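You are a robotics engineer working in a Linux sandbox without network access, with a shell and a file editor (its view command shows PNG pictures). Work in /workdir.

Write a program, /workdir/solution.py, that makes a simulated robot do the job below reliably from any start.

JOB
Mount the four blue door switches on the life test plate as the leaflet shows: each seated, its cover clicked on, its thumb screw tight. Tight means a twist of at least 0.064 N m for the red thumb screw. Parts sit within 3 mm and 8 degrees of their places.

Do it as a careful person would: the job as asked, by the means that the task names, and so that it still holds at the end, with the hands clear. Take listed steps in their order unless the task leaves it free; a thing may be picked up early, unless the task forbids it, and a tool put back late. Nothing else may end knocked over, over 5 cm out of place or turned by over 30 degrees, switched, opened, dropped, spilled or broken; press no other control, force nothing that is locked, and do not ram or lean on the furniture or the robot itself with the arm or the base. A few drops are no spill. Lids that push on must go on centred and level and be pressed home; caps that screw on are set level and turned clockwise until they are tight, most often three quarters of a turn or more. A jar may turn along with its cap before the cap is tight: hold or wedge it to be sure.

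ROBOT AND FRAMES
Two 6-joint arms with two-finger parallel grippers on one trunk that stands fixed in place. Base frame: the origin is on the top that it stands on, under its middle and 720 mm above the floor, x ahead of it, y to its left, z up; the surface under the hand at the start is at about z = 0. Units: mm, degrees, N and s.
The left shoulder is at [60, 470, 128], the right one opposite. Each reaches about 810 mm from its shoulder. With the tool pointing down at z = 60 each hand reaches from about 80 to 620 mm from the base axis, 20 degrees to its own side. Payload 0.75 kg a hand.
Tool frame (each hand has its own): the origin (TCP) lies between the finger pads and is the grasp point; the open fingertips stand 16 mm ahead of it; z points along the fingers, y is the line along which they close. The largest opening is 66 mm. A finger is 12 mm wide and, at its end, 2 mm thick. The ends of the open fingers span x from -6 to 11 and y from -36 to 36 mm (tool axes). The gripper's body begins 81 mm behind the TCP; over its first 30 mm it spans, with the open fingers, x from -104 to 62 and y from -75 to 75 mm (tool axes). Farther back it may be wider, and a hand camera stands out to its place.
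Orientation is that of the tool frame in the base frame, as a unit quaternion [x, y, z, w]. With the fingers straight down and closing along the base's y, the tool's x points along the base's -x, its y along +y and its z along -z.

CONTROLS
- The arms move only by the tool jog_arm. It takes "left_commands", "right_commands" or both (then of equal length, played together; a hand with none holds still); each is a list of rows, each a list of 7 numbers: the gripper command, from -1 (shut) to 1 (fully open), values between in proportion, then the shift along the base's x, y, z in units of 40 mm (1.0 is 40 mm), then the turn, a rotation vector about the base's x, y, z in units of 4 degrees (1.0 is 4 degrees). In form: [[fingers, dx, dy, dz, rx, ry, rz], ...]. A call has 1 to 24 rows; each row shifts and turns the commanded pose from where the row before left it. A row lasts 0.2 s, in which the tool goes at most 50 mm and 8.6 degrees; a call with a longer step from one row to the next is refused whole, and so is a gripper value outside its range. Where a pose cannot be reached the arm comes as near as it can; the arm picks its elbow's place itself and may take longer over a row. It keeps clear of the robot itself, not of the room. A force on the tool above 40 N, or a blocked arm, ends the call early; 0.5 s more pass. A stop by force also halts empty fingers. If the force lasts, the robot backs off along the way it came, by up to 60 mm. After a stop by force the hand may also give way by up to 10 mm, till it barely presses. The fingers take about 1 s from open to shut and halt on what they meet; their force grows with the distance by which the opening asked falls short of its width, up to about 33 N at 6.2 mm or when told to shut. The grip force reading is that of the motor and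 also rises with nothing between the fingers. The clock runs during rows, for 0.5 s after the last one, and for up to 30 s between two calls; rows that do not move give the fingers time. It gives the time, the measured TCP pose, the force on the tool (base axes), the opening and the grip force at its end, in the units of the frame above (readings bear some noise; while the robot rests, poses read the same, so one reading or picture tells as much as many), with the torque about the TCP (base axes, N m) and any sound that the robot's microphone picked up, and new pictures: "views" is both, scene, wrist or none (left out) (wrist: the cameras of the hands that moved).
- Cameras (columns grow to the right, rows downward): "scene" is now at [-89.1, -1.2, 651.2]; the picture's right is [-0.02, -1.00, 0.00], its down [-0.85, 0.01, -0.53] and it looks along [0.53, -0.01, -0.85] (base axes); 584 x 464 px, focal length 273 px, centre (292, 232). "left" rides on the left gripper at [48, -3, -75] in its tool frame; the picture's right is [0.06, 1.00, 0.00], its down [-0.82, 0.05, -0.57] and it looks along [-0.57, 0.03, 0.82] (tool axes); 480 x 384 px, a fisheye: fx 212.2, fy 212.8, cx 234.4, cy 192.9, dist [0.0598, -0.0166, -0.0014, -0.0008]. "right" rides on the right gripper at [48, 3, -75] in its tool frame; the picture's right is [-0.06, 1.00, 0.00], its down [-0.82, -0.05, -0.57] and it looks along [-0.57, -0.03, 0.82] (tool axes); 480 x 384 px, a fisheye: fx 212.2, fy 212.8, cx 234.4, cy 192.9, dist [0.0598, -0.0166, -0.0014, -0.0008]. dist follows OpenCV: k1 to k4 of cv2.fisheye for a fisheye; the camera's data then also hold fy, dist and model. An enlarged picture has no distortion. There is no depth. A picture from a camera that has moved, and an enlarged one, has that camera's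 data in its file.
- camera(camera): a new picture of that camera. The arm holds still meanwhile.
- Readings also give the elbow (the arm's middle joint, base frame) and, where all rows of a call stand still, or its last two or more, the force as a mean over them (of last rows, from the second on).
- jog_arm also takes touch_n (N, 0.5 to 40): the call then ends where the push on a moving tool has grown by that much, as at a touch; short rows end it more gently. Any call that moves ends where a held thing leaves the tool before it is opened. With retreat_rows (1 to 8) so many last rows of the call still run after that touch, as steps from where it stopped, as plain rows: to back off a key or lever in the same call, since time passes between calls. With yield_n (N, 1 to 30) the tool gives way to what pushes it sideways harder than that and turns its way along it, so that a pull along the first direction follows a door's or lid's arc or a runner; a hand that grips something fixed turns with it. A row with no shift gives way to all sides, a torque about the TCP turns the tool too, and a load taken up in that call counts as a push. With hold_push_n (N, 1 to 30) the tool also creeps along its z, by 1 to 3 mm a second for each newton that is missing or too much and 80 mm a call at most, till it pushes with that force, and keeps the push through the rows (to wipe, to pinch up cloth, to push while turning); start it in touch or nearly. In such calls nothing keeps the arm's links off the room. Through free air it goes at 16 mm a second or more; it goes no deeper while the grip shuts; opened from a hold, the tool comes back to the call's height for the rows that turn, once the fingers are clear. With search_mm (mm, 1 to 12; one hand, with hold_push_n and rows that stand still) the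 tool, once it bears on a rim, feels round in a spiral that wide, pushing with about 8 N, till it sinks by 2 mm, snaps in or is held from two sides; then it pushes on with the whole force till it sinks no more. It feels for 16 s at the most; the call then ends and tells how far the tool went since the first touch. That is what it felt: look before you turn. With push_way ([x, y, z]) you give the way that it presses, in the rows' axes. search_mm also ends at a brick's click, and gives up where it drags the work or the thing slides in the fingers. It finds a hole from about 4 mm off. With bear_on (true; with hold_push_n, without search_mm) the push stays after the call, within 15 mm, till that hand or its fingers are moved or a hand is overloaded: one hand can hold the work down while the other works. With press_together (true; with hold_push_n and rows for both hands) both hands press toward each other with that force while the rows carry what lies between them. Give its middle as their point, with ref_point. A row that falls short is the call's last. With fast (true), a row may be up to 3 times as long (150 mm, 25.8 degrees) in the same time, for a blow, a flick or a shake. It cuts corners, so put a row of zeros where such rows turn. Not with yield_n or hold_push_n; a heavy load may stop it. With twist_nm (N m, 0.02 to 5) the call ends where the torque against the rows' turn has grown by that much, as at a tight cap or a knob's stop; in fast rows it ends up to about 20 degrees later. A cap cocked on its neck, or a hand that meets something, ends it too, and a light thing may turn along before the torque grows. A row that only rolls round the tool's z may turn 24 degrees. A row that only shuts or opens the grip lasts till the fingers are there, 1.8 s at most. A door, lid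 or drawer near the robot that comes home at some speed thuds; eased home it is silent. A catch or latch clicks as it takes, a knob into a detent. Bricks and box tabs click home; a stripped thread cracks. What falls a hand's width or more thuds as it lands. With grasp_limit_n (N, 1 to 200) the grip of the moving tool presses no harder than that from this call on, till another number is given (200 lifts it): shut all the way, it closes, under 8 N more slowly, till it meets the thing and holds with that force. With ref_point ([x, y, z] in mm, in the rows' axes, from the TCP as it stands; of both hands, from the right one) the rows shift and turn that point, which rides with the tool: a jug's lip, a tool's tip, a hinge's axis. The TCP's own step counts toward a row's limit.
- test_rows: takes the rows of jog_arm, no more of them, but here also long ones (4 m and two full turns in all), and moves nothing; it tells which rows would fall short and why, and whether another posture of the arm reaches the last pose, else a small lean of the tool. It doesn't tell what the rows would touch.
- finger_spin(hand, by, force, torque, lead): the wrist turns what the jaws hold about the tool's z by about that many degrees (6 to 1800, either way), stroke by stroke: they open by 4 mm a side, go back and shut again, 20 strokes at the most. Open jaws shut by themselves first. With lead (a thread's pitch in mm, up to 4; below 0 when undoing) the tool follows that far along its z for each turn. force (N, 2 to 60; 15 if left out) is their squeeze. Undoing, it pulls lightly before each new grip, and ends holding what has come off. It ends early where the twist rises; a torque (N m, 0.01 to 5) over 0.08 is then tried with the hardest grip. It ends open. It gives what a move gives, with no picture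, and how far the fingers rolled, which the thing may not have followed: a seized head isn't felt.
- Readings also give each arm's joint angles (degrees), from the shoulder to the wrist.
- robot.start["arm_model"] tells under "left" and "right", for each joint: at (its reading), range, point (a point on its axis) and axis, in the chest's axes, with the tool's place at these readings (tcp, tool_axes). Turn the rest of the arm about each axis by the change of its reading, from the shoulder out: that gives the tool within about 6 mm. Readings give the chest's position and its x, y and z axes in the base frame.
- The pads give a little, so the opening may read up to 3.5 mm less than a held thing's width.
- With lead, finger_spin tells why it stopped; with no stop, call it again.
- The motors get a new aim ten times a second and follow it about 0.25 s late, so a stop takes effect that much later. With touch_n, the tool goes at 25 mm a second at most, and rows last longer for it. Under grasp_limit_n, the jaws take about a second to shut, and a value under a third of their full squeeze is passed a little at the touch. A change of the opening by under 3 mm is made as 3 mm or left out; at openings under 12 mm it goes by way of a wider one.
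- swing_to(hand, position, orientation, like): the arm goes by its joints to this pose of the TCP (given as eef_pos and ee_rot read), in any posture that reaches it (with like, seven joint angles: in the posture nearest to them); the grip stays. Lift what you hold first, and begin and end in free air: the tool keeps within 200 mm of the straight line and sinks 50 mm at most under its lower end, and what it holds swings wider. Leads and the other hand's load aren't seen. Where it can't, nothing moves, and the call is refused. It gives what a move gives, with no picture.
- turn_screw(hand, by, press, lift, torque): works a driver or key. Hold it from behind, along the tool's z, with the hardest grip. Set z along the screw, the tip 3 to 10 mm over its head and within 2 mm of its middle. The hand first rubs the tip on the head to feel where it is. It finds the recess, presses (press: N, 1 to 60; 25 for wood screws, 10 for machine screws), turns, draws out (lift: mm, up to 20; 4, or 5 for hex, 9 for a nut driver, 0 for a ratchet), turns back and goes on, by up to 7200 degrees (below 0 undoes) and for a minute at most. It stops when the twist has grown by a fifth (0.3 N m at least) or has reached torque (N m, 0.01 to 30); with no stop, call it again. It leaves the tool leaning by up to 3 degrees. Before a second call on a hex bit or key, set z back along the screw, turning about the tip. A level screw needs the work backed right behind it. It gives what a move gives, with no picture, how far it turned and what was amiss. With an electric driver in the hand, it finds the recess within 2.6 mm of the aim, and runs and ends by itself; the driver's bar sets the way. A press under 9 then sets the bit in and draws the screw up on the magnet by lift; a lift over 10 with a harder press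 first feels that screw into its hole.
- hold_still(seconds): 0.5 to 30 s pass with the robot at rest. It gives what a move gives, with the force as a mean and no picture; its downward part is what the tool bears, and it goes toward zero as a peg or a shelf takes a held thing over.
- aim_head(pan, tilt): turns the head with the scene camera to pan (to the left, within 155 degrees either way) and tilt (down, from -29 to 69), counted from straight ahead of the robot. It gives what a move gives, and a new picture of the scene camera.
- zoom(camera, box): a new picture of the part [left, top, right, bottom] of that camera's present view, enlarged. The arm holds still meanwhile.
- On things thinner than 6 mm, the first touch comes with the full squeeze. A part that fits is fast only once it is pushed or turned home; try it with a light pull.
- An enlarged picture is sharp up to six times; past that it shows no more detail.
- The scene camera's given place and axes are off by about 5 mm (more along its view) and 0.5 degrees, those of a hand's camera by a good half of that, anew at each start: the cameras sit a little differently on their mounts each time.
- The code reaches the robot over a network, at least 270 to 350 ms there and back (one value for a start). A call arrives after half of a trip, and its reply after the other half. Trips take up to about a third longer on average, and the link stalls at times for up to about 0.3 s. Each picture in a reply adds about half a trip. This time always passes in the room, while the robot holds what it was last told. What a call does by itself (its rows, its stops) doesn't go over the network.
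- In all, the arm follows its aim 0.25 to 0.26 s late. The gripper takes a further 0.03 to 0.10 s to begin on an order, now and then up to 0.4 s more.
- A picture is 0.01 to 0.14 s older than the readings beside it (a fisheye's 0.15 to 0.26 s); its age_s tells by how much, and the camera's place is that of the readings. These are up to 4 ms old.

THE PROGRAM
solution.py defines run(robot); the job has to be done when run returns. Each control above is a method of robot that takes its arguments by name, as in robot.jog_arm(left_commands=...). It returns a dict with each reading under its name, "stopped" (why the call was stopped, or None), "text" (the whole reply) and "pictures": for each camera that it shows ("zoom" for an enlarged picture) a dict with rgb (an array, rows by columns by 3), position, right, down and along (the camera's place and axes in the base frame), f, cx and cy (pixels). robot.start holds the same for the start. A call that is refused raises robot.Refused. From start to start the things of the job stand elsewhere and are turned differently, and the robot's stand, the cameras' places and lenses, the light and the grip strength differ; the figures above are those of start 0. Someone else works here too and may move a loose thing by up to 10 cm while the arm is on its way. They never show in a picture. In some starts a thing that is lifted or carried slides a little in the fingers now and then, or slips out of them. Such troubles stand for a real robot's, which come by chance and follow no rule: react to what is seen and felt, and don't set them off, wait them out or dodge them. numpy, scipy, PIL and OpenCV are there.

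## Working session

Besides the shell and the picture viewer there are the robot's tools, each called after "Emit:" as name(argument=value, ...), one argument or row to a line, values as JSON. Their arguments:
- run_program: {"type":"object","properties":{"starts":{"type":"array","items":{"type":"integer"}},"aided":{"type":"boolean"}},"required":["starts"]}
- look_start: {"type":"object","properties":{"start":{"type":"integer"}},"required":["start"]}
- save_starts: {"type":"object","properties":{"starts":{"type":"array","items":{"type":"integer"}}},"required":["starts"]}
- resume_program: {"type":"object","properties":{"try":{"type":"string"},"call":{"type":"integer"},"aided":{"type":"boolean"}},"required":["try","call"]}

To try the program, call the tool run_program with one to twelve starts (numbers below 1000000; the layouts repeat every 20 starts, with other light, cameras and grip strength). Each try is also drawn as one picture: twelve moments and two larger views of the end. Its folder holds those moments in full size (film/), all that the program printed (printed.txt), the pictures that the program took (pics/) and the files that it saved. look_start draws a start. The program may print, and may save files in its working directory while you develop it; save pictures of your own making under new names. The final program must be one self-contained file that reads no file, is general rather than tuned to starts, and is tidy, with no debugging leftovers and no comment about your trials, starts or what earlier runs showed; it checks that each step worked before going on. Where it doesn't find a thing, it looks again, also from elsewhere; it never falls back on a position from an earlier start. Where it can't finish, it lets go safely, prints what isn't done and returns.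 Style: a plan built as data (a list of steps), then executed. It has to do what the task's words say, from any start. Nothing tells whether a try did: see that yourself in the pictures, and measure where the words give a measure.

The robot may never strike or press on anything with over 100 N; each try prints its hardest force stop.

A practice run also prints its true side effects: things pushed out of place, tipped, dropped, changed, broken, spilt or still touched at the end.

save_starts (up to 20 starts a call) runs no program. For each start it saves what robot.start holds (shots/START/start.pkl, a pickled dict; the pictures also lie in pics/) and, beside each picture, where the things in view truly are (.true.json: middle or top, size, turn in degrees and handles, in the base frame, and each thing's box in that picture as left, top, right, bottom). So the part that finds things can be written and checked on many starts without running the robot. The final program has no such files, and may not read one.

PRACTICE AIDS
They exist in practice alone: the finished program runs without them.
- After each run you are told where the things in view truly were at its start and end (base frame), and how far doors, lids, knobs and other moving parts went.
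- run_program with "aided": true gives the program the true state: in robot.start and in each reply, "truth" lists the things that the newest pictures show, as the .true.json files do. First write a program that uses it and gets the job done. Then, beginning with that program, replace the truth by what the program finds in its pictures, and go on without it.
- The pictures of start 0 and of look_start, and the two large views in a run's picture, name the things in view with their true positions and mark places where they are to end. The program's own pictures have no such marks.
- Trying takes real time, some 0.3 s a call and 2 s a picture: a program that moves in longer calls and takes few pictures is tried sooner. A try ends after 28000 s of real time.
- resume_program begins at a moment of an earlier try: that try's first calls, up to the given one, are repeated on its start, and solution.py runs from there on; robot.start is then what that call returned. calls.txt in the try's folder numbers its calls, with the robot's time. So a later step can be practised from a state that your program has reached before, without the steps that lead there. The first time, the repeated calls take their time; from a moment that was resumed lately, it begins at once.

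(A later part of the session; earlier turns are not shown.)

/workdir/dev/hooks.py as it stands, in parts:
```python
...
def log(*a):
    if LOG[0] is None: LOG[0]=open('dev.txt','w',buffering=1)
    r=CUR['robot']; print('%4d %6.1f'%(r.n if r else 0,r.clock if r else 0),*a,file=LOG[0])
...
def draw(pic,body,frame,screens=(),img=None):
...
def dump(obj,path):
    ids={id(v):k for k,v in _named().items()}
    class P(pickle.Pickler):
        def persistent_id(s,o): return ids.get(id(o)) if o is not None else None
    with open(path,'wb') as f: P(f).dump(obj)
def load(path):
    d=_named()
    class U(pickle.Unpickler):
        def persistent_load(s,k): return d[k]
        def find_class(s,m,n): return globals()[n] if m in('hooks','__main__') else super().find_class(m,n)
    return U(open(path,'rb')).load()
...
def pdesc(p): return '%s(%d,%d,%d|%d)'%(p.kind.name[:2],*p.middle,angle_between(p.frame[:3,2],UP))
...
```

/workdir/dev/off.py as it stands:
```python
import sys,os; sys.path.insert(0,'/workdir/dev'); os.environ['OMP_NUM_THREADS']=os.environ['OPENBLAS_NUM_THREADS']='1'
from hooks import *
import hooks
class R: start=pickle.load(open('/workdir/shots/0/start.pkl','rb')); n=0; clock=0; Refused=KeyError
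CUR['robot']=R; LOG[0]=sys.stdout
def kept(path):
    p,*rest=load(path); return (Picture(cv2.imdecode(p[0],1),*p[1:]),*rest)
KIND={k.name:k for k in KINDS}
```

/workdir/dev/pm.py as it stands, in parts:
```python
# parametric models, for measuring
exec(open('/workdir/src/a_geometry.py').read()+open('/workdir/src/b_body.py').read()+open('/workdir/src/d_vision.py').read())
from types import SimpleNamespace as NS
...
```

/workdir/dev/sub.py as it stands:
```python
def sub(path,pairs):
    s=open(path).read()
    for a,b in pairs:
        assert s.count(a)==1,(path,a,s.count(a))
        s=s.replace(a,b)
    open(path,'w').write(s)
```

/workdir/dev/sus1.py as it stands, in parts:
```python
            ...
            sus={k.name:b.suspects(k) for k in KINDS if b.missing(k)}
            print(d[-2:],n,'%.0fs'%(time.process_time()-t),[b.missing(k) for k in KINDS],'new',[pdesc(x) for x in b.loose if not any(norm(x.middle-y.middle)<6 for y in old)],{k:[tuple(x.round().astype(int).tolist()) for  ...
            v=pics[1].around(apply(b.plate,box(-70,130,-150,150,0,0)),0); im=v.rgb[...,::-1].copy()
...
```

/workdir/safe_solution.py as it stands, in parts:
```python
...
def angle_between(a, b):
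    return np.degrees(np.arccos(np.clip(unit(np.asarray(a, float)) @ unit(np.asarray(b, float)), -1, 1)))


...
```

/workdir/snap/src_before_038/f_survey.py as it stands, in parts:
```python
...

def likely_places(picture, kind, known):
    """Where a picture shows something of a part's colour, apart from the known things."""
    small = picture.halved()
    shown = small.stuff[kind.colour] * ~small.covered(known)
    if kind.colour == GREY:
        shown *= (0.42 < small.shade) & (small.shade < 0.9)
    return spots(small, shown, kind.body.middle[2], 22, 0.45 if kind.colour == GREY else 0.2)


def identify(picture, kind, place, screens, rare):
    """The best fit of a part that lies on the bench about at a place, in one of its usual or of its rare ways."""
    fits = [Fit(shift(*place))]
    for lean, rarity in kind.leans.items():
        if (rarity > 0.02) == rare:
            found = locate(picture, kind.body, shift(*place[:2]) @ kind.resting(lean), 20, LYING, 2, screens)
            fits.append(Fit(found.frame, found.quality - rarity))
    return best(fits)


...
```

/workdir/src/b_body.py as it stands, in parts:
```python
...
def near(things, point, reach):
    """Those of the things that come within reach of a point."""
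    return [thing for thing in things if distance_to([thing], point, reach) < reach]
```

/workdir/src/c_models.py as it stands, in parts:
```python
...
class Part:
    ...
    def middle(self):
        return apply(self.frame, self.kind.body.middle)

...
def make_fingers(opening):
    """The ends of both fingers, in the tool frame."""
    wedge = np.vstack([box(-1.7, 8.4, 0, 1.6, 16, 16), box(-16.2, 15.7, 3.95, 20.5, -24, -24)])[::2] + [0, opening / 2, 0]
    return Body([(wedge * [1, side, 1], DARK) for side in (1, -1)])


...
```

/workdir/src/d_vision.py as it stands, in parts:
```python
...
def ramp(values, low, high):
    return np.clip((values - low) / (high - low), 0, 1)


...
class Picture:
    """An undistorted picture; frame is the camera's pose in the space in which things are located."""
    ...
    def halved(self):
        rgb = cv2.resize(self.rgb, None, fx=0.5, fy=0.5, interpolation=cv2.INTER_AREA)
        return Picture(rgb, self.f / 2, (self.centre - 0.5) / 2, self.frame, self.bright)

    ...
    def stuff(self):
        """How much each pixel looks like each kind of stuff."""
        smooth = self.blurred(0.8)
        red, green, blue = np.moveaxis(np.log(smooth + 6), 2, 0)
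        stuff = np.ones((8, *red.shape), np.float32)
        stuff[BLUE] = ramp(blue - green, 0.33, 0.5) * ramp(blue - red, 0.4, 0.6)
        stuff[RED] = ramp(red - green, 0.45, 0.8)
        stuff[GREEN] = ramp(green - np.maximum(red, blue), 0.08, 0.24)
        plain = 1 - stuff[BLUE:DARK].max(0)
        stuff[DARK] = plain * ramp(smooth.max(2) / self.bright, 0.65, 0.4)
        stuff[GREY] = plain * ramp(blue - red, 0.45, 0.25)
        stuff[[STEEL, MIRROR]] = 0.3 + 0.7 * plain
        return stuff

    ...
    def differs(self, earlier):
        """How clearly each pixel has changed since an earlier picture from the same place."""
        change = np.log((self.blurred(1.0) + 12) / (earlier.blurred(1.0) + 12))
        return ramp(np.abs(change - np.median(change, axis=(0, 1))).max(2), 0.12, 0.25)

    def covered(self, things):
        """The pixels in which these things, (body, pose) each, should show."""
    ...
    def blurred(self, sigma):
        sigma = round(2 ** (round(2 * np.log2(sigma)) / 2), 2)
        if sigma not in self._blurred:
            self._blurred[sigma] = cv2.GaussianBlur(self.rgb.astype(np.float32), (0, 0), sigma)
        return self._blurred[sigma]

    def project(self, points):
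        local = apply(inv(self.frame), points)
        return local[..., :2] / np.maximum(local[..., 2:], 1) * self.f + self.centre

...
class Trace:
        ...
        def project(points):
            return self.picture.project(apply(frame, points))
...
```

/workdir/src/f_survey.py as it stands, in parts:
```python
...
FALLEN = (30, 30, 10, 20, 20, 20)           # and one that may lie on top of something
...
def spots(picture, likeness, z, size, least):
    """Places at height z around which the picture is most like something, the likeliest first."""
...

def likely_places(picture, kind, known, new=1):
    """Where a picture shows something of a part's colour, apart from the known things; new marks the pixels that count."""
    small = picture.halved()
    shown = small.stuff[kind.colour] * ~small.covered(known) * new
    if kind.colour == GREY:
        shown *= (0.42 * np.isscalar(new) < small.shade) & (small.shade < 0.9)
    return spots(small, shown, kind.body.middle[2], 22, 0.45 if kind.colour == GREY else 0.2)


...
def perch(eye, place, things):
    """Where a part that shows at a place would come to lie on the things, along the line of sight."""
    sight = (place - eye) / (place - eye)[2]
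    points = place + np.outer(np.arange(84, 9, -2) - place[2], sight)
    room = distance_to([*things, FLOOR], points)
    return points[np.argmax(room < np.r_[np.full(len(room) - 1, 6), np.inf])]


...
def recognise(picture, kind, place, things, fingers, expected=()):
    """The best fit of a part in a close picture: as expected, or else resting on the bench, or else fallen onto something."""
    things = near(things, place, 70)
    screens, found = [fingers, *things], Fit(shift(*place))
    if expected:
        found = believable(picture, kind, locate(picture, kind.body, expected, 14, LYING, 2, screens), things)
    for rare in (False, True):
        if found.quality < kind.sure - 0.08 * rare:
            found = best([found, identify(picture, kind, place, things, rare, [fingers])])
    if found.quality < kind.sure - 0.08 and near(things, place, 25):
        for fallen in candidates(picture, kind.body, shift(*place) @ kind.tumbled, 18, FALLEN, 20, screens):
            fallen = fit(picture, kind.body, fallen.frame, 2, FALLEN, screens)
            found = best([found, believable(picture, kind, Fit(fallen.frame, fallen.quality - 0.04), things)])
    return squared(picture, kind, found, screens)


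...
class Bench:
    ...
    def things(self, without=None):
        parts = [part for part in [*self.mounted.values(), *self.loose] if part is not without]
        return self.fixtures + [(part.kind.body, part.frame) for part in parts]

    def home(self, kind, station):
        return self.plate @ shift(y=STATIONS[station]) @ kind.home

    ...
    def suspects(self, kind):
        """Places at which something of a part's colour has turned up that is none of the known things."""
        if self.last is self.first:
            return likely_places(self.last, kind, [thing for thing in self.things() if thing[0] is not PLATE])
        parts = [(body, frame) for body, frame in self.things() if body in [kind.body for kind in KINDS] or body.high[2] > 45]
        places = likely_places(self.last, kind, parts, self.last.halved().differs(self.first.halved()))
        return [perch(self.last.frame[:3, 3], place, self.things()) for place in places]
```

View /tmp/d.png

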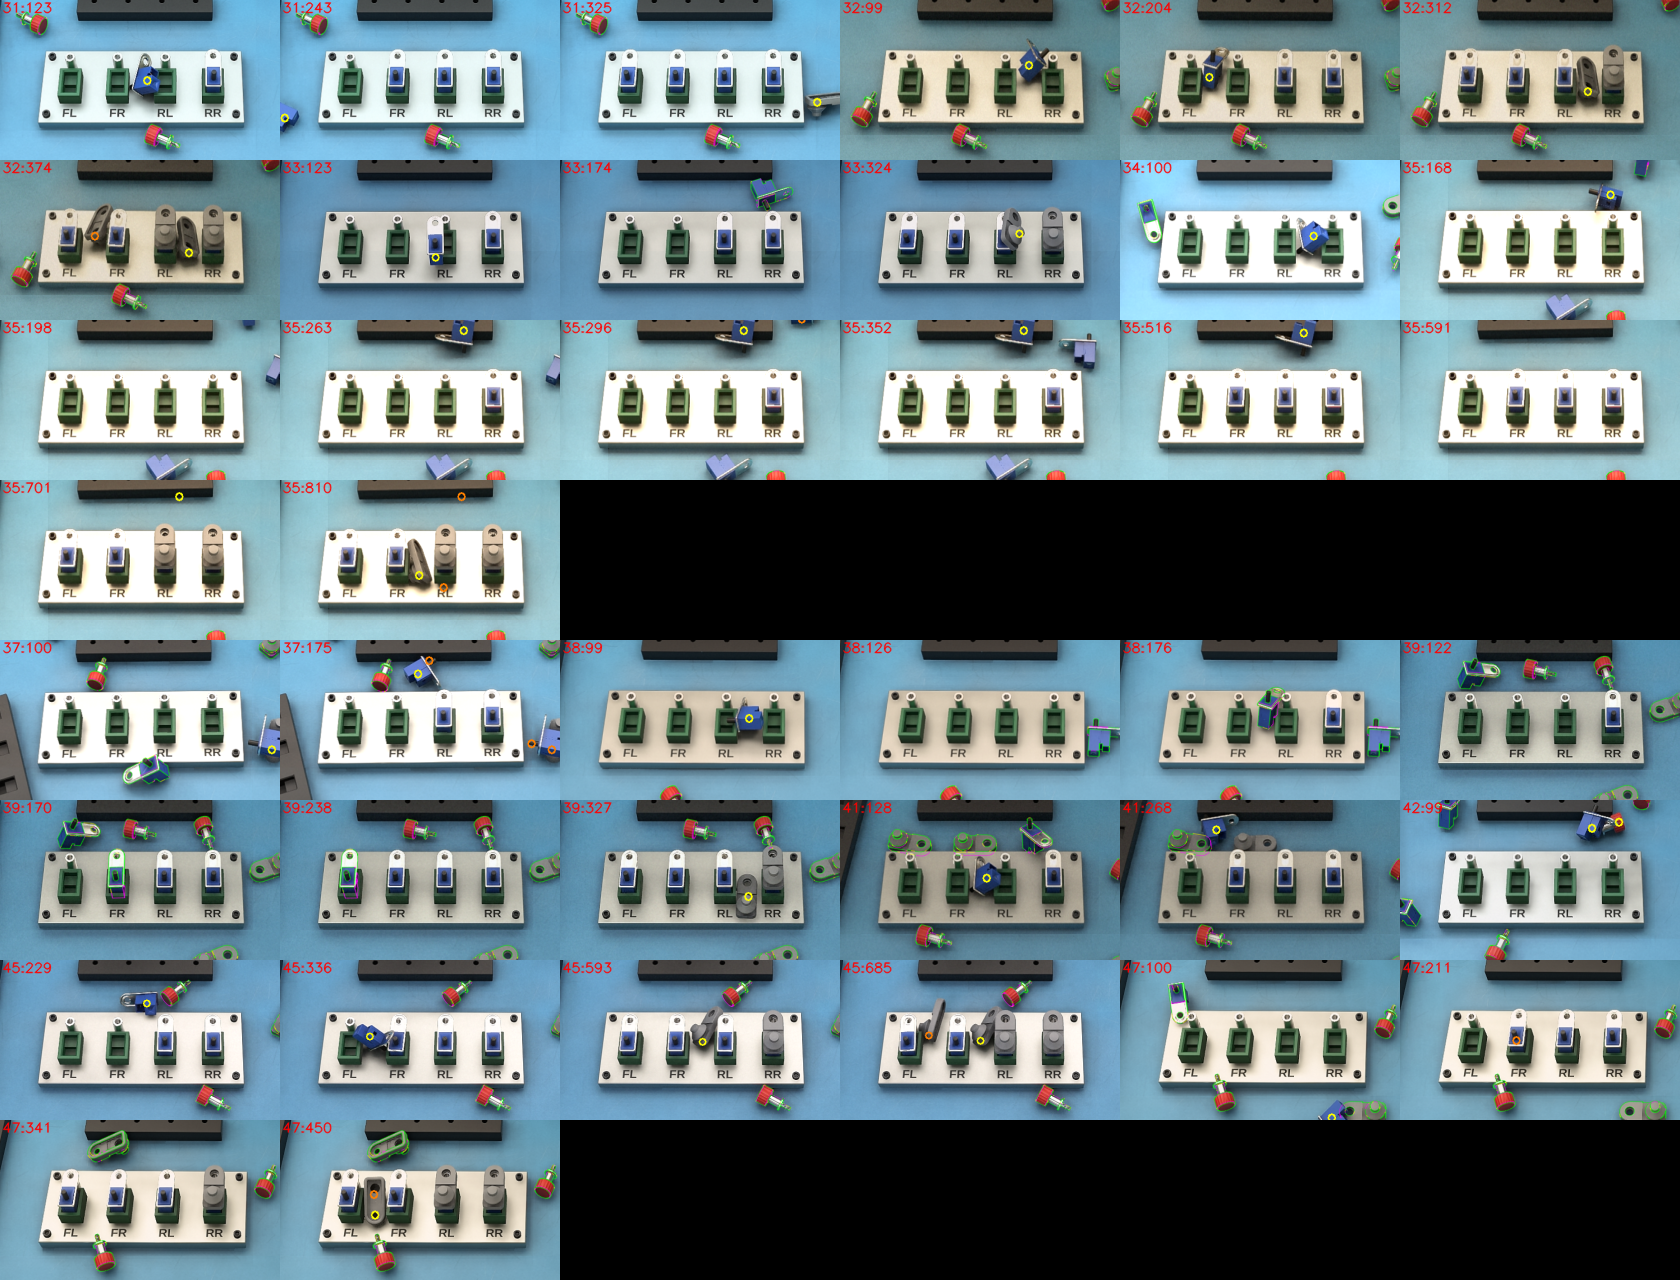

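```bash
cd /workdir; cat > /tmp/e3.py <<'EOF'
import sys,re; sys.path.insert(0,'/workdir/dev')
from sub import sub
p='/workdir/src/f_survey.py'
sub(p,[
('''def likely_places(picture, kind, known, new=1):
    """Where a picture shows something of a part's colour, apart from the known things; new marks the pixels that count."""
    small = picture.halved()
    shown = small.stuff[kind.colour] * ~small.covered(known) * new
    if kind.colour == GREY:
        shown *= (0.42 * np.isscalar(new) < small.shade) & (small.shade < 0.9)
    return spots(small, shown, kind.body.middle[2], 22, 0.45 if kind.colour == GREY else 0.2)
''','''def likely_places(picture, kind, known):
    """Where a picture shows something of a part's colour, apart from the known things."""
    small = picture.halved()
    shown = small.stuff[kind.colour] * ~small.covered(known)
    if kind.colour == GREY:
        shown *= (0.42 < small.shade) & (small.shade < 0.9)
    return spots(small, shown, kind.body.middle[2], 22, 0.45 if kind.colour == GREY else 0.2)


def changed_places(picture, earlier, kind, known):
    """Where something of a part's colour has turned up since an earlier picture, apart from the known things."""
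    small = picture.halved()
    changed = small.differs(earlier.halved()) * ~small.covered(known)
    coloured = changed * small.stuff[kind.colour] * ((small.shade < 0.9) | (kind.colour != GREY))
    scale = small.scale(BENCH_MIDDLE)
    blobs = changed * cv2.dilate(cv2.erode(coloured, np.ones((3, 3))), np.ones((int(20 * scale),) * 2))
    return spots(small, blobs, kind.body.middle[2], 44, 0.2)
'''),
('''        parts = [(body, frame) for body, frame in self.things() if body in [kind.body for kind in KINDS] or body.high[2] > 45]
        places = likely_places(self.last, kind, parts, self.last.halved().differs(self.first.halved()))
        return [perch(self.last.frame[:3, 3], place, self.things()) for place in places]
''','''        parts = self.things()[len(self.fixtures):]
        return [perch(self.last.frame[:3, 3], place, self.things()) for place in changed_places(self.last, self.first, kind, parts)]
'''),
])
EOF
python3 /tmp/e3.py; cd dev; cat > lav.py <<'EOF'
from off import *
for f,pl in (('35/sv0198',(238,18,15)),('35/sv0352',(390,-78,15))):
    b,p=load('/workdir/runs/034_start%s.pkl'%f); B=Picture(*p[1]); u,v=B.project(np.array(pl,float)).astype(int)
    im=B.blurred(.8)[v-25:v+25:5,u-25:u+25:10]; L=np.log(im+6)
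    print(f); print(np.round(np.concatenate([L[...,2]-L[...,1],L[...,1]-L[...,0]],1)*100).astype(int))
EOF
python3 lav.py
sed -i "s/^            print(d\[-2:\],n,/            pickle.dump(sus,open('\/tmp\/sus_%s_%d.pkl'%(d[-2:],n),'wb')); print(d[-2:],n,/" sus1.py
(python3 sus1.py /tmp/d1.png 31 32 33 34 35 > /tmp/s1.txt 2>&1 &  python3 sus1.py /tmp/d2.png 37 38 39 41 42 45 47 > /tmp/s2.txt 2>&1; wait); cat /tmp/s1.txt /tmp/s2.txt | grep -v "{}"
```

```text
35/sv0198
[[ 6  5  7  7  5 19 20 21 21 20]
 [ 3  3  4  4  2 15 16 15 15 17]
 [11 24 23  3  2 14  8 10 18 18]
 [27 27 27  3  2  7  7  6 17 16]
 [27 28 27 10 -1  8  8  7 15  2]
 [27 28 27 12  2  7  9  6  2 26]
 [26 27 19  9  6  7  6  3  7 37]
 [26 24  8 43  7  6  5 -1 39 38]
 [26 -2 24 44  7  6 -4 18 43 27]
 [-6 34 40 28  5 -3 14 25 33 22]]
35/sv0352
[[ 6  5  6  6  6 33 34 33 32 32]
 [ 6  6  6  6  6 33 33 33 33 32]
 [ 6  6  6  6  6 31 31 33 33 32]
 [ 5  3  5  5  6 30 22 32 32 31]
 [ 6 -5  7  6  6 26 12 29 30 30]
 [-1 -1 -2  5  5 -5 -4 -3 28 30]
 [23 25 25  6  5  0  1  1 27 28]
 [27 27 28  4  5  4  4  4 23 26]
 [27 28 27  5  4  4  4  5 23 26]
 [27 27 27  3  4  5  5  4 23 25]]
31 123 5s [1, 0, 0] new [] {'switch': [(304, 44, 16)]}
31 243 5s [1, 0, 0] new [] {'switch': [(262, 199, 10)]}
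31 325 6s [0, 1, 0] new [] {'cover': [(279, -86, 10), (260, 151, 20)]}
32 99 5s [1, 0, 0] new [] {'switch': [(318, -6, 26)]}
32 204 6s [1, 0, 0] new [] {'switch': [(315, 106, 16)]}
32 312 9s [0, 1, 0] new [] {'cover': [(297, -2, 16), (151, 329, 10), (312, -101, 10)]}
32 374 11s [0, 2, 0] new [] {'cover': [(293, -2, 16), (313, 102, 16), (150, 329, 10), (312, -101, 10)]}
33 324 6s [0, 1, 0] new [] {'cover': [(247, 3, 32)]}
34 100 5s [1, 0, 0] new [] {'switch': [(306, -5, 16)]}
35 168 5s [2, 0, 0] new [] {'switch': [(373, -24, 10)]}
35 198 8s [3, 0, 0] new [] {'switch': [(430, -71, 10), (344, -104, 10)]}
35 263 9s [3, 0, 0] new [] {'switch': [(397, 5, 18), (344, -104, 10)]}
35 296 8s [3, 0, 0] new ['co(326,-138,9|1)'] {'switch': [(397, 5, 20), (427, -67, 10)]}
35 352 10s [3, 0, 0] new ['co(326,-138,9|1)'] {'switch': [(397, 5, 18), (368, -59, 10)]}
35 516 7s [1, 0, 0] new ['co(326,-138,9|1)'] {'switch': [(397, 5, 14)]}
35 591 6s [1, 0, 0] new ['co(326,-138,9|1)'] {'switch': [(271, 327, 10)]}
35 701 6s [0, 1, 0] new [] {'cover': [(402, -1, 10), (413, -65, 10)]}
35 810 8s [0, 1, 0] new [] {'cover': [(297, 54, 16), (402, -1, 10), (413, -65, 10)]}
37 100 7s [1, 1, 0] new [] {'switch': [(277, -96, 10)], 'cover': [(278, -90, 10)]}
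37 175 12s [2, 1, 0] new ['sc(373,89,9|89)'] {'switch': [(369, 48, 10), (277, -96, 10)], 'cover': [(161, 161, 10), (278, -90, 10), (377, 39, 10)]}
38 99 6s [1, 0, 0] new [] {'switch': [(311, 53, 16)]}
39 327 5s [0, 1, 0] new [] {'cover': [(285, -6, 28)]}
41 128 5s [1, 0, 0] new [] {'switch': [(309, 47, 16)]}
41 268 8s [1, 1, 0] new [] {'switch': [(363, 98, 34)], 'cover': [(374, 100, 34), (431, 241, 20)]}
42 99 8s [1, 0, 1] new [] {'switch': [(386, -13, 10)], 'screw': [(391, -39, 10)]}
45 229 6s [1, 0, 0] new [] {'switch': [(264, 47, 10)]}
45 336 6s [1, 0, 0] new [] {'switch': [(216, 108, 16)]}
45 593 5s [0, 1, 0] new [] {'cover': [(217, 50, 16)]}
45 685 7s [0, 2, 0] new [] {'cover': [(223, 103, 26), (217, 52, 16)]}
47 100 7s [1, 0, 0] new [] {'switch': [(218, 81, 10)]}
47 211 8s [2, 0, 0] new [] {'switch': [(181, 263, 10), (306, 186, 24)]}
47 450 8s [0, 1, 0] new ['co(383,209,5|161)'] {'cover': [(301, 214, 16)]}
```

```bash
cd /workdir; cat > /tmp/e4.py <<'EOF'
import sys,re; sys.path.insert(0,'/workdir/dev')
from sub import sub
sub('/workdir/src/d_vision.py',[
('''        stuff[BLUE] = ramp(blue - green, 0.33, 0.5) * ramp(blue - red, 0.4, 0.6)
''','''        glaring = ramp(blue - green, 0.16, 0.24) * ramp(blue - 2 * green + red, 0.08, 0.16) * ramp(smooth[..., 2] / self.bright, 0.6, 0.8)
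        stuff[BLUE] = np.maximum(ramp(blue - green, 0.33, 0.5) * ramp(blue - red, 0.4, 0.6), glaring)
'''),
])
sub('/workdir/src/f_survey.py',[('kind.tumbled, 18, FALLEN, 20','kind.tumbled, 24, FALLEN, 20')])
EOF
python3 /tmp/e4.py; cd dev; cat > rec1.py <<'EOF'
"""recognition of strays in saved hand pictures, starting from the head camera's suspect"""
from off import *
import glob,re
cases=[]
for f in sorted(glob.glob('/tmp/sus_*.pkl')):
    s,n=f[9:-4].split('_'); n=int(n); d='/workdir/runs/034_start'+s; sus=pickle.load(open(f,'rb'))
    grabs=[int(l.split()[0]) for l in open(d+'/dev.txt') if 'opening 0 ->' in l or 'get round' in l]
    for kn,places in sus.items():
        for place in places[:2]:
            got=0
            for k in sorted(glob.glob(d+'/k*_seek.pkl')+glob.glob(d+'/k*_inspect.pkl')):
                m=int(os.path.basename(k)[1:5])
                if m<n or k in [c[0] for c in cases]: continue
                if kn=='switch' and any(n<g<m for g in grabs) and got: break
                pic,tool,op,kind,before,things=kept(k)
                if kind==kn and norm(pic.project(place)-240)<130 and norm(before[:2,3]-place[:2])<45:
                    cases.append((k,place)); got+=1
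                    if got==2: break
pickle.dump(cases,open('/tmp/cases.pkl','wb')); print(len(cases),[c[0][-24:-8] for c in cases])
EOF
python3 rec1.py; cat > rec2.py <<'EOF'
from off import *
cases=pickle.load(open('/tmp/cases.pkl','rb'))
pick=[int(a) for a in sys.argv[2:]]
for i,(k,place) in enumerate(cases):
    if (i%2!=int(sys.argv[1])) or (pick and i not in pick): continue
    pic,tool,op,kind,before,things=kept(k); kind=KIND[kind]; fingers=(make_fingers(op),tool)
    things=[(b,f) for b,f in things if b is not kind.body or abs(f[2,3]-kind.home[2,3])<.1 or norm(f[:2,3]-place[:2])>45]
    t=time.process_time(); r=recognise(pic,kind,place,things,fingers); p=Part(kind,r.frame)
    print(i,k[-24:-4],place.round(),pdesc(p),'q%.2f'%r.quality,'%.0fs'%(time.process_time()-t),flush=True)
    im=draw(pic,kind.body,r.frame,[fingers,*near(things,p.middle,60)]); im=cv2.resize(im,(270,270),interpolation=cv2.INTER_AREA)
    cv2.putText(im,'%d q%.2f z%d'%(i,r.quality,p.middle[2]),(2,14),0,.5,(0,0,255),1,cv2.LINE_AA); cv2.imwrite('/tmp/rec_%02d.png'%i,im)
EOF
cat > tile.py <<'EOF'
import cv2,sys,numpy as np
n=int(sys.argv[2]); t=[cv2.imread(f) for f in sys.argv[3:]]; t+=[t[0]*0]*(-len(t)%n)
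cv2.imwrite(sys.argv[1],np.vstack([np.hstack(t[i:i+n]) for i in range(0,len(t),n)]))
EOF
rm -f /tmp/rec_*.png; (python3 rec2.py 0 > /tmp/s1.txt 2>&1 & python3 rec2.py 1 > /tmp/s2.txt 2>&1; wait); sort -n /tmp/s1.txt /tmp/s2.txt
```

```text
50 ['tart31/k0126_ins', 'tart31/k0131_ins', 'tart31/k0246_ins', 'tart32/k0207_ins', 'tart32/k0377_ins', 'tart32/k0438_ins', 'tart32/k0442_ins', 'tart32/k0675_ins', 'tart32/k0423_ins', '4_start32/k0103_', '4_start32/k0109_', 'tart33/k0459_ins', 'tart34/k0103_ins', 'tart34/k0106_ins', 'tart35/k0171_ins', 'tart35/k0174_ins', 'tart35/k0235_ins', '4_start35/k0202_', '4_start35/k0267_', 'tart35/k0272_ins', 'tart35/k0492_ins', 'tart35/k0299_ins', '4_start35/k0520_', '4_start35/k0356_', 'tart35/k0523_ins', 'tart35/k0594_ins', '4_start35/k0725_', '4_start35/k0732_', '4_start35/k0818_', '4_start35/k0985_', '4_start35/k0815_', '4_start35/k0826_', 'tart37/k0178_ins', 'tart37/k0284_ins', '4_start38/k0103_', 'tart38/k0106_ins', 'tart41/k0131_ins', 'tart41/k0134_ins', '4_start41/k0272_', '4_start41/k0276_', 'tart42/k0169_ins', 'tart45/k0274_ins', '4_start45/k0340_', '4_start45/k0344_', '4_start45/k0600_', 'tart45/k0694_ins', 'tart45/k0699_ins', 'tart47/k0149_ins', 'tart47/k0238_ins', 'tart47/k0214_ins']
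0 tart31/k0126_inspect [304.0  44.0  16.0] sw(309,42,27|129) q0.55 19s
1 tart31/k0131_inspect [304.0  44.0  16.0] sw(309,43,28|130) q0.57 18s
2 tart31/k0246_inspect [262.0 199.0  10.0] sw(263,209,8|85) q0.58 16s
3 tart32/k0207_inspect [315.0 106.0  16.0] sw(326,100,24|29) q0.64 18s
4 tart32/k0377_inspect [297.0  -2.0  16.0] co(309,3,20|142) q0.79 17s
5 tart32/k0438_inspect [297.0  -2.0  16.0] co(308,1,19|150) q0.64 18s
6 tart32/k0442_inspect [293.0  -2.0  16.0] co(308,1,20|146) q0.73 17s
7 tart32/k0675_inspect [293.0  -2.0  16.0] co(308,3,20|141) q0.80 17s
8 tart32/k0423_inspect [313.0 102.0  16.0] co(325,98,16|161) q0.60 16s
9 4_start32/k0103_seek [318.0  -6.0  26.0] sw(328,0,38|61) q0.42 19s
10 4_start32/k0109_seek [318.0  -6.0  26.0] sw(335,-6,23|58) q0.57 16s
11 tart33/k0459_inspect [247.0   3.0  32.0] co(250,-2,34|75) q0.63 17s
12 tart34/k0103_inspect [306.0  -5.0  16.0] sw(312,-1,23|128) q0.52 16s
13 tart34/k0106_inspect [306.0  -5.0  16.0] sw(312,-1,28|126) q0.50 15s
14 tart35/k0171_inspect [373.0 -24.0  10.0] sw(362,-16,16|84) q0.58 18s
15 tart35/k0174_inspect [373.0 -24.0  10.0] sw(362,-17,17|80) q0.57 18s
16 tart35/k0235_inspect [430.0 -71.0  10.0] sw(446,-69,12|28) q0.86 1s
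17 4_start35/k0202_seek [ 344.0 -104.0   10.0] sw(355,-115,7|84) q0.56 18s
18 4_start35/k0267_seek [397.0   5.0  18.0] sw(396,16,18|145) q0.67 18s
19 tart35/k0272_inspect [ 344.0 -104.0   10.0] sw(357,-115,7|85) q0.64 2s
20 tart35/k0492_inspect [397.0   5.0  20.0] sw(396,15,18|142) q0.61 19s
21 tart35/k0299_inspect [427.0 -67.0  10.0] sw(421,-46,8|85) q0.14 2s
22 4_start35/k0520_seek [397.0   5.0  18.0] sw(395,15,17|136) q0.63 16s
23 4_start35/k0356_seek [368.0 -59.0  10.0] sw(384,-56,7|83) q0.62 3s
24 tart35/k0523_inspect [397.0   5.0  14.0] sw(395,15,15|129) q0.58 17s
25 tart35/k0594_inspect [271.0 327.0  10.0] sw(274,338,7|85) q0.58 2s
26 4_start35/k0725_seek [402.0  -1.0  10.0] co(394,-10,10|173) q0.23 13s
27 4_start35/k0732_seek [402.0  -1.0  10.0] co(389,0,22|127) q0.37 15s
28 4_start35/k0818_seek [297.0  54.0  16.0] co(307,58,22|119) q0.66 19s
29 4_start35/k0985_seek [297.0  54.0  16.0] co(307,59,21|119) q0.65 17s
30 4_start35/k0815_seek [402.0  -1.0  10.0] co(388,8,22|129) q0.34 16s
31 4_start35/k0826_seek [402.0  -1.0  10.0] co(390,-4,22|128) q0.40 16s
32 tart37/k0178_inspect [277.0 -96.0  10.0] sw(289,-95,22|100) q0.60 17s
33 tart37/k0284_inspect [369.0  48.0  10.0] sw(369,40,7|84) q0.61 3s
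34 4_start38/k0103_seek [311.0  53.0  16.0] sw(315,54,26|99) q0.62 18s
35 tart38/k0106_inspect [311.0  53.0  16.0] sw(314,55,26|99) q0.59 19s
36 tart41/k0131_inspect [309.0  47.0  16.0] sw(315,47,25|131) q0.55 17s
37 tart41/k0134_inspect [309.0  47.0  16.0] sw(315,48,28|128) q0.49 18s
38 4_start41/k0272_seek [363.0  98.0  34.0] sw(356,110,41|126) q0.26 14s
39 4_start41/k0276_seek [363.0  98.0  34.0] sw(366,112,37|175) q0.20 18s
40 tart42/k0169_inspect [386.0 -13.0  10.0] sw(386,-18,19|70) q0.57 13s
41 tart45/k0274_inspect [264.0  47.0  10.0] sw(267,56,11|123) q0.61 19s
42 4_start45/k0340_seek [216.0 108.0  16.0] sw(219,106,28|67) q0.26 11s
43 4_start45/k0344_seek [216.0 108.0  16.0] sw(208,96,36|129) q0.57 15s
44 4_start45/k0600_seek [217.0  50.0  16.0] co(209,61,22|91) q0.26 9s
45 tart45/k0694_inspect [223.0 103.0  26.0] co(238,107,28|91) q0.72 12s
46 tart45/k0699_inspect [223.0 103.0  26.0] co(234,88,31|120) q0.66 10s
47 tart47/k0149_inspect [218.0  81.0  10.0] sw(213,75,10|110) q0.54 11s
48 tart47/k0238_inspect [181.0 263.0  10.0] sw(185,275,8|85) q0.60 1s
49 tart47/k0214_inspect [306.0 186.0  24.0] sw(312,185,32|0) q0.77 11s
```

```bash
cd /workdir/dev; python3 tile.py /tmp/d.png 7 $(for i in 00 01 03 04 05 07 08 09 10 11 12 13 14 18 24 27 28 29 31 32 34 36 37 38 39 40 41 42 43 44 45 46 47 49 21; do echo /tmp/rec_$i.png; done)
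```

```text
(no output)
```

View /tmp/d.png

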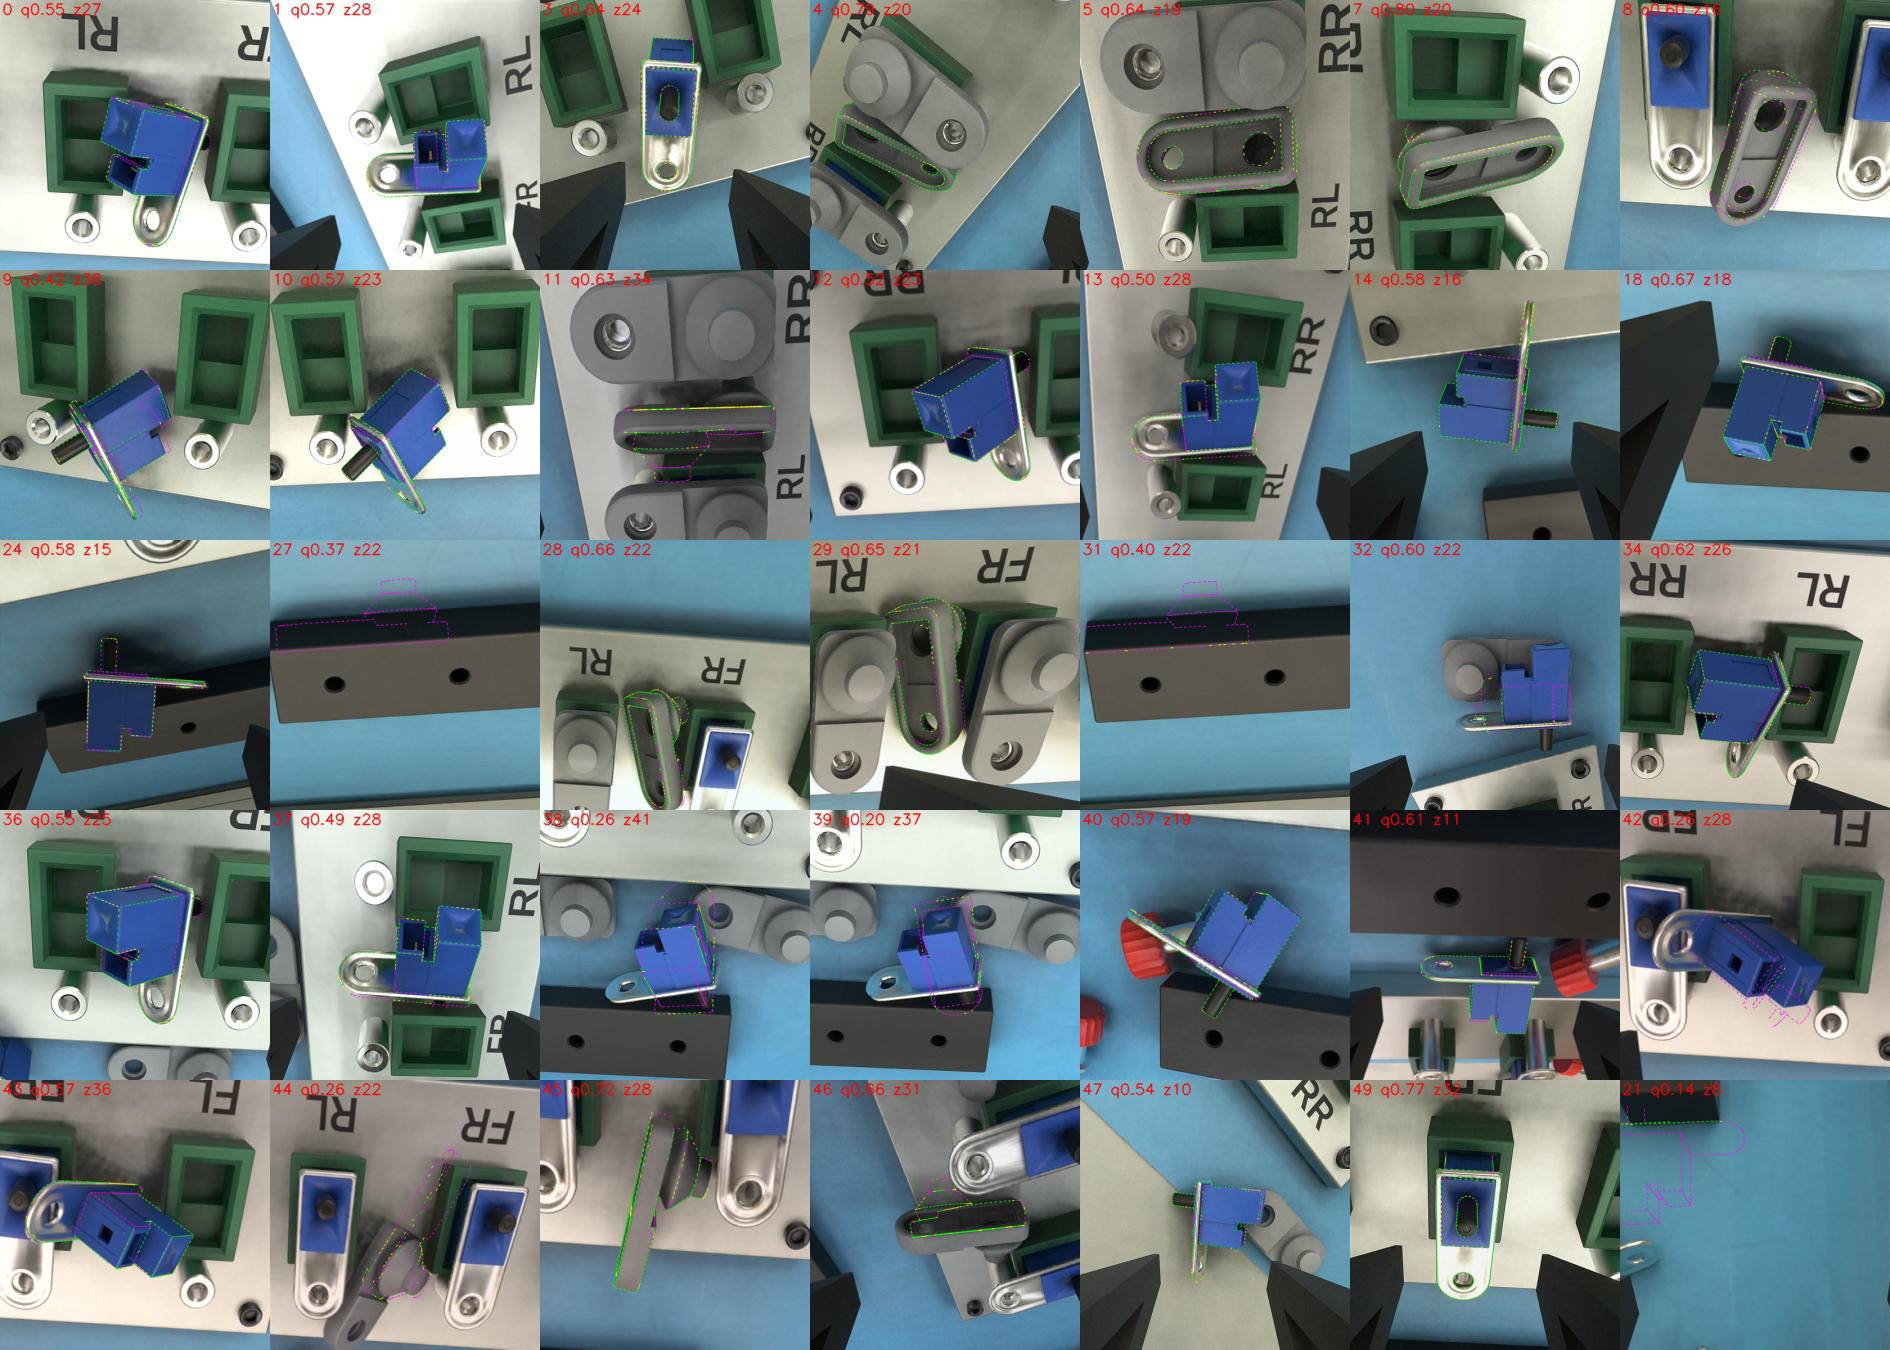

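```bash
cd /workdir/dev; cat > rec3.py <<'EOF'
from off import *
cases=pickle.load(open('/tmp/cases.pkl','rb'))
REC=[]
ob=hooks.believable
def bel(pic,kind,found,things):
    r=ob(pic,kind,found,things); REC.append((r,found)); return r
hooks.believable=bel
out={}
for i in [int(a) for a in sys.argv[2:]]:
    k,place=cases[i]; REC.clear()
    pic,tool,op,kind,before,things=kept(k); kind=KIND[kind]; fingers=(make_fingers(op),tool)
    things=[(b,f) for b,f in things if b is not kind.body or abs(f[2,3]-kind.home[2,3])<.1 or norm(f[:2,3]-place[:2])>45]
    r=recognise(pic,kind,place,things,fingers)
    REC.sort(key=lambda x:-x[0].quality)
    print(i,' | '.join('%.2f<-%.2f raw %s slid %s t%d'%(a.quality,b.quality,Part(kind,b.frame).middle,Part(kind,a.frame).middle-Part(kind,b.frame).middle,angle_between(a.frame[:3,2],UP)) for a,b in REC[:3]),flush=True)
EOF
(python3 rec3.py 0 0 1 12 13 36 37 34 35 32 9 10 > /tmp/s1.txt 2>&1 & python3 rec3.py 1 4 5 6 7 8 28 29 45 46 11 18 20 22 24 > /tmp/s2.txt 2>&1; wait); cat /tmp/s1.txt /tmp/s2.txt
```

```text
0 0.55<-0.55 raw [309.4  42.6  27.3] slid [0.0 0.0 0.0] t129 | 0.26<-0.29 raw [295.1  34.0  22.5] slid [-1.1 -0.2  3.8] t154 | 0.20<-0.23 raw [293.3  48.5  22.8] slid [-2.5 -0.9  7.6] t103
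1 0.57<-0.58 raw [309.2  42.7  29.6] slid [ 0.2  0.4 -0.9] t130 | 0.57<-0.57 raw [309.2  42.7  29.6] slid [ 0.2  0.4 -0.9] t130 | 0.19<-0.19 raw [308.9  46.3  27.7] slid [-0.3 -0.9  1.8] t71
12 0.52<-0.52 raw [312.7  -1.2  22.4] slid [-0.3 -0.1  1.0] t128 | 0.51<-0.52 raw [312.8  -1.2  22.4] slid [-0.3 -0.1  1.0] t128 | 0.34<-0.34 raw [309.3  -1.3  28.0] slid [0.0 0.0 0.0] t125
13 0.50<-0.50 raw [312.4  -1.2  28.1] slid [0.0 0.0 0.0] t126 | 0.49<-0.49 raw [312.4  -1.2  28.1] slid [0.0 0.0 0.0] t126 | 0.49<-0.49 raw [312.4  -1.2  28.1] slid [0.0 0.0 0.0] t126
36 0.55<-0.55 raw [315.6  47.8  24.1] slid [-0.3 -0.1  1.0] t131 | 0.54<-0.54 raw [315.5  47.8  24.1] slid [-0.3 -0.1  1.0] t131 | 0.54<-0.54 raw [315.5  47.8  24.1] slid [0.0 0.0 0.0] t131
37 0.49<-0.49 raw [315.1  48.4  28.3] slid [0.0 0.0 0.0] t128 | 0.49<-0.49 raw [315.1  48.4  28.3] slid [0.0 0.0 0.0] t128 | 0.47<-0.47 raw [315.2  48.4  28.3] slid [0.0 0.0 0.0] t128
34 0.62<-0.62 raw [315.5  54.8  26.2] slid [0.0 0.0 0.0] t99 | 0.62<-0.62 raw [315.5  54.8  26.2] slid [0.0 0.0 0.0] t99 | 0.62<-0.62 raw [315.5  54.8  26.2] slid [0.0 0.0 0.0] t99
35 0.59<-0.59 raw [314.5  54.9  27.0] slid [-0.4  0.4 -0.9] t99 | 0.57<-0.57 raw [314.6  54.9  27.2] slid [-0.4  0.4 -0.9] t99 | 0.43<-0.43 raw [314.6  54.2  27.4] slid [ 0.4 -0.3  0.9] t110
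32 0.60<-0.64 raw [290.3 -93.1  14.7] slid [-0.4 -2.4  7.6] t100 | 0.53<-0.54 raw [290.7 -92.1  10.9] slid [ 0.1 -1.5  4.8] t158 | 0.46<-0.47 raw [291.7 -92.9  10.1] slid [-0.0 -1.3  3.8] t87
9 0.42<-0.42 raw [327.7   0.2  39.4] slid [ 0.3 -0.3 -0.9] t61 | 0.39<-0.39 raw [328.2  -0.2  39.0] slid [ 0.6 -0.6 -1.8] t64 | 0.35<-0.36 raw [331.1  -1.9  32.8] slid [-0.9  1.0  2.7] t63
10 0.57<-0.57 raw [334.7  -6.1  24.4] slid [ 0.4 -0.1 -0.9] t58 | 0.57<-0.57 raw [334.8  -6.1  24.4] slid [ 0.4 -0.1 -0.9] t58 | 0.57<-0.57 raw [334.8  -6.1  24.4] slid [ 0.4 -0.1 -0.9] t58
4 0.79<-0.79 raw [309.4   3.6  20.9] slid [0.0 0.0 0.0] t142 | 0.64<-0.64 raw [309.3   3.7  20.1] slid [0.2 0.4 0.9] t150 | 0.48<-0.51 raw [308.5  -1.9  17.3] slid [0.7 2.8 6.4] t119
5 0.64<-0.64 raw [308.5   1.1  21.8] slid [ 0.0  0.6 -1.9] t150 | 0.64<-0.64 raw [308.5   1.2  21.7] slid [ 0.0  0.6 -1.9] t150 | 0.61<-0.62 raw [308.1   0.2  23.4] slid [ 0.0  0.9 -2.9] t151
6 0.73<-0.73 raw [308.4   1.2  22.5] slid [-0.4  0.8 -1.8] t146 | 0.73<-0.73 raw [308.4   1.2  22.5] slid [-0.4  0.8 -1.8] t146 | 0.73<-0.73 raw [308.4   1.2  22.5] slid [-0.4  0.8 -1.8] t146
7 0.80<-0.80 raw [308.5   3.8  21.2] slid [ 0.2 -0.3 -0.9] t141 | 0.53<-0.53 raw [308.3   4.2  21.4] slid [0.0 0.0 0.0] t147 | 0.52<-0.54 raw [308.1  -1.1  18.3] slid [-2.0  2.1  6.3] t119
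8 0.60<-0.64 raw [328.1  98.5   7.6] slid [-2.3 -0.4  8.7] t161 | 0.53<-0.57 raw [328.8  98.1   8.3] slid [-2.6 -0.5  9.6] t166 | 0.52<-0.56 raw [329.3  97.8  10.0] slid [-2.6 -0.5  9.6] t176
28 0.66<-0.66 raw [307.1  58.8  23.6] slid [ 0.3  0.1 -1.0] t119 | 0.64<-0.65 raw [307.1  58.8  23.6] slid [ 0.3  0.1 -1.0] t119 | 0.49<-0.52 raw [302.9  57.4  24.2] slid [-0.3 -0.2  0.9] t118
29 0.65<-0.65 raw [307.7  58.8  22.3] slid [ 0.2  0.4 -0.9] t119 | 0.65<-0.65 raw [307.7  58.8  22.3] slid [ 0.2  0.4 -0.9] t119 | 0.50<-0.50 raw [308.9  59.1  17.5] slid [-0.7 -1.5  3.6] t140
45 0.72<-0.72 raw [238.3 107.6  28.3] slid [0.0 0.0 0.0] t91 | 0.69<-0.69 raw [234.8 108.2  32.5] slid [0.0 0.0 0.0] t91 | 0.63<-0.63 raw [227.3 109.7  41.9] slid [0.0 0.0 0.0] t89
46 0.66<-0.66 raw [234.7  88.4  32.3] slid [ 0.1  0.5 -0.9] t120 | 0.60<-0.60 raw [239.9 106.9  24.0] slid [ 0.0  0.5 -0.9] t88 | 0.57<-0.58 raw [239.2 110.3  21.5] slid [-0.0 -1.6  2.6] t80
11 0.63<-0.64 raw [250.5  -4.0  39.2] slid [ 0.1  1.5 -4.8] t75 | 0.46<-0.48 raw [254.1   1.9  23.1] slid [0.0 0.0 0.0] t95 | 0.46<-0.48 raw [254.1   1.9  23.1] slid [0.0 0.0 0.0] t95
18 0.67<-0.67 raw [396.5  16.4  19.2] slid [ 0.5 -0.2 -0.8] t145 | 0.67<-0.67 raw [396.4  16.4  19.2] slid [ 0.5 -0.2 -0.8] t145 | 0.67<-0.67 raw [396.5  16.4  19.2] slid [ 0.5 -0.2 -0.8] t145
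20 0.61<-0.61 raw [395.0  15.7  20.3] slid [ 1.9  0.2 -2.3] t142 | 0.61<-0.61 raw [395.0  15.7  20.3] slid [ 1.9  0.2 -2.3] t142 | 0.54<-0.54 raw [395.1  16.0  20.2] slid [ 1.3  0.2 -1.5] t142
22 0.63<-0.63 raw [395.4  15.9  17.8] slid [0.0 0.0 0.0] t136 | 0.63<-0.63 raw [395.4  15.9  17.8] slid [0.0 0.0 0.0] t136 | 0.63<-0.63 raw [395.4  15.9  17.7] slid [0.0 0.0 0.0] t136
24 0.58<-0.59 raw [393.1  15.4  18.8] slid [ 2.7 -0.2 -2.9] t129 | 0.57<-0.58 raw [392.6  16.1  19.7] slid [ 2.7 -0.2 -2.9] t129 | 0.57<-0.58 raw [392.6  16.1  19.7] slid [ 2.7 -0.2 -2.9] t129
```

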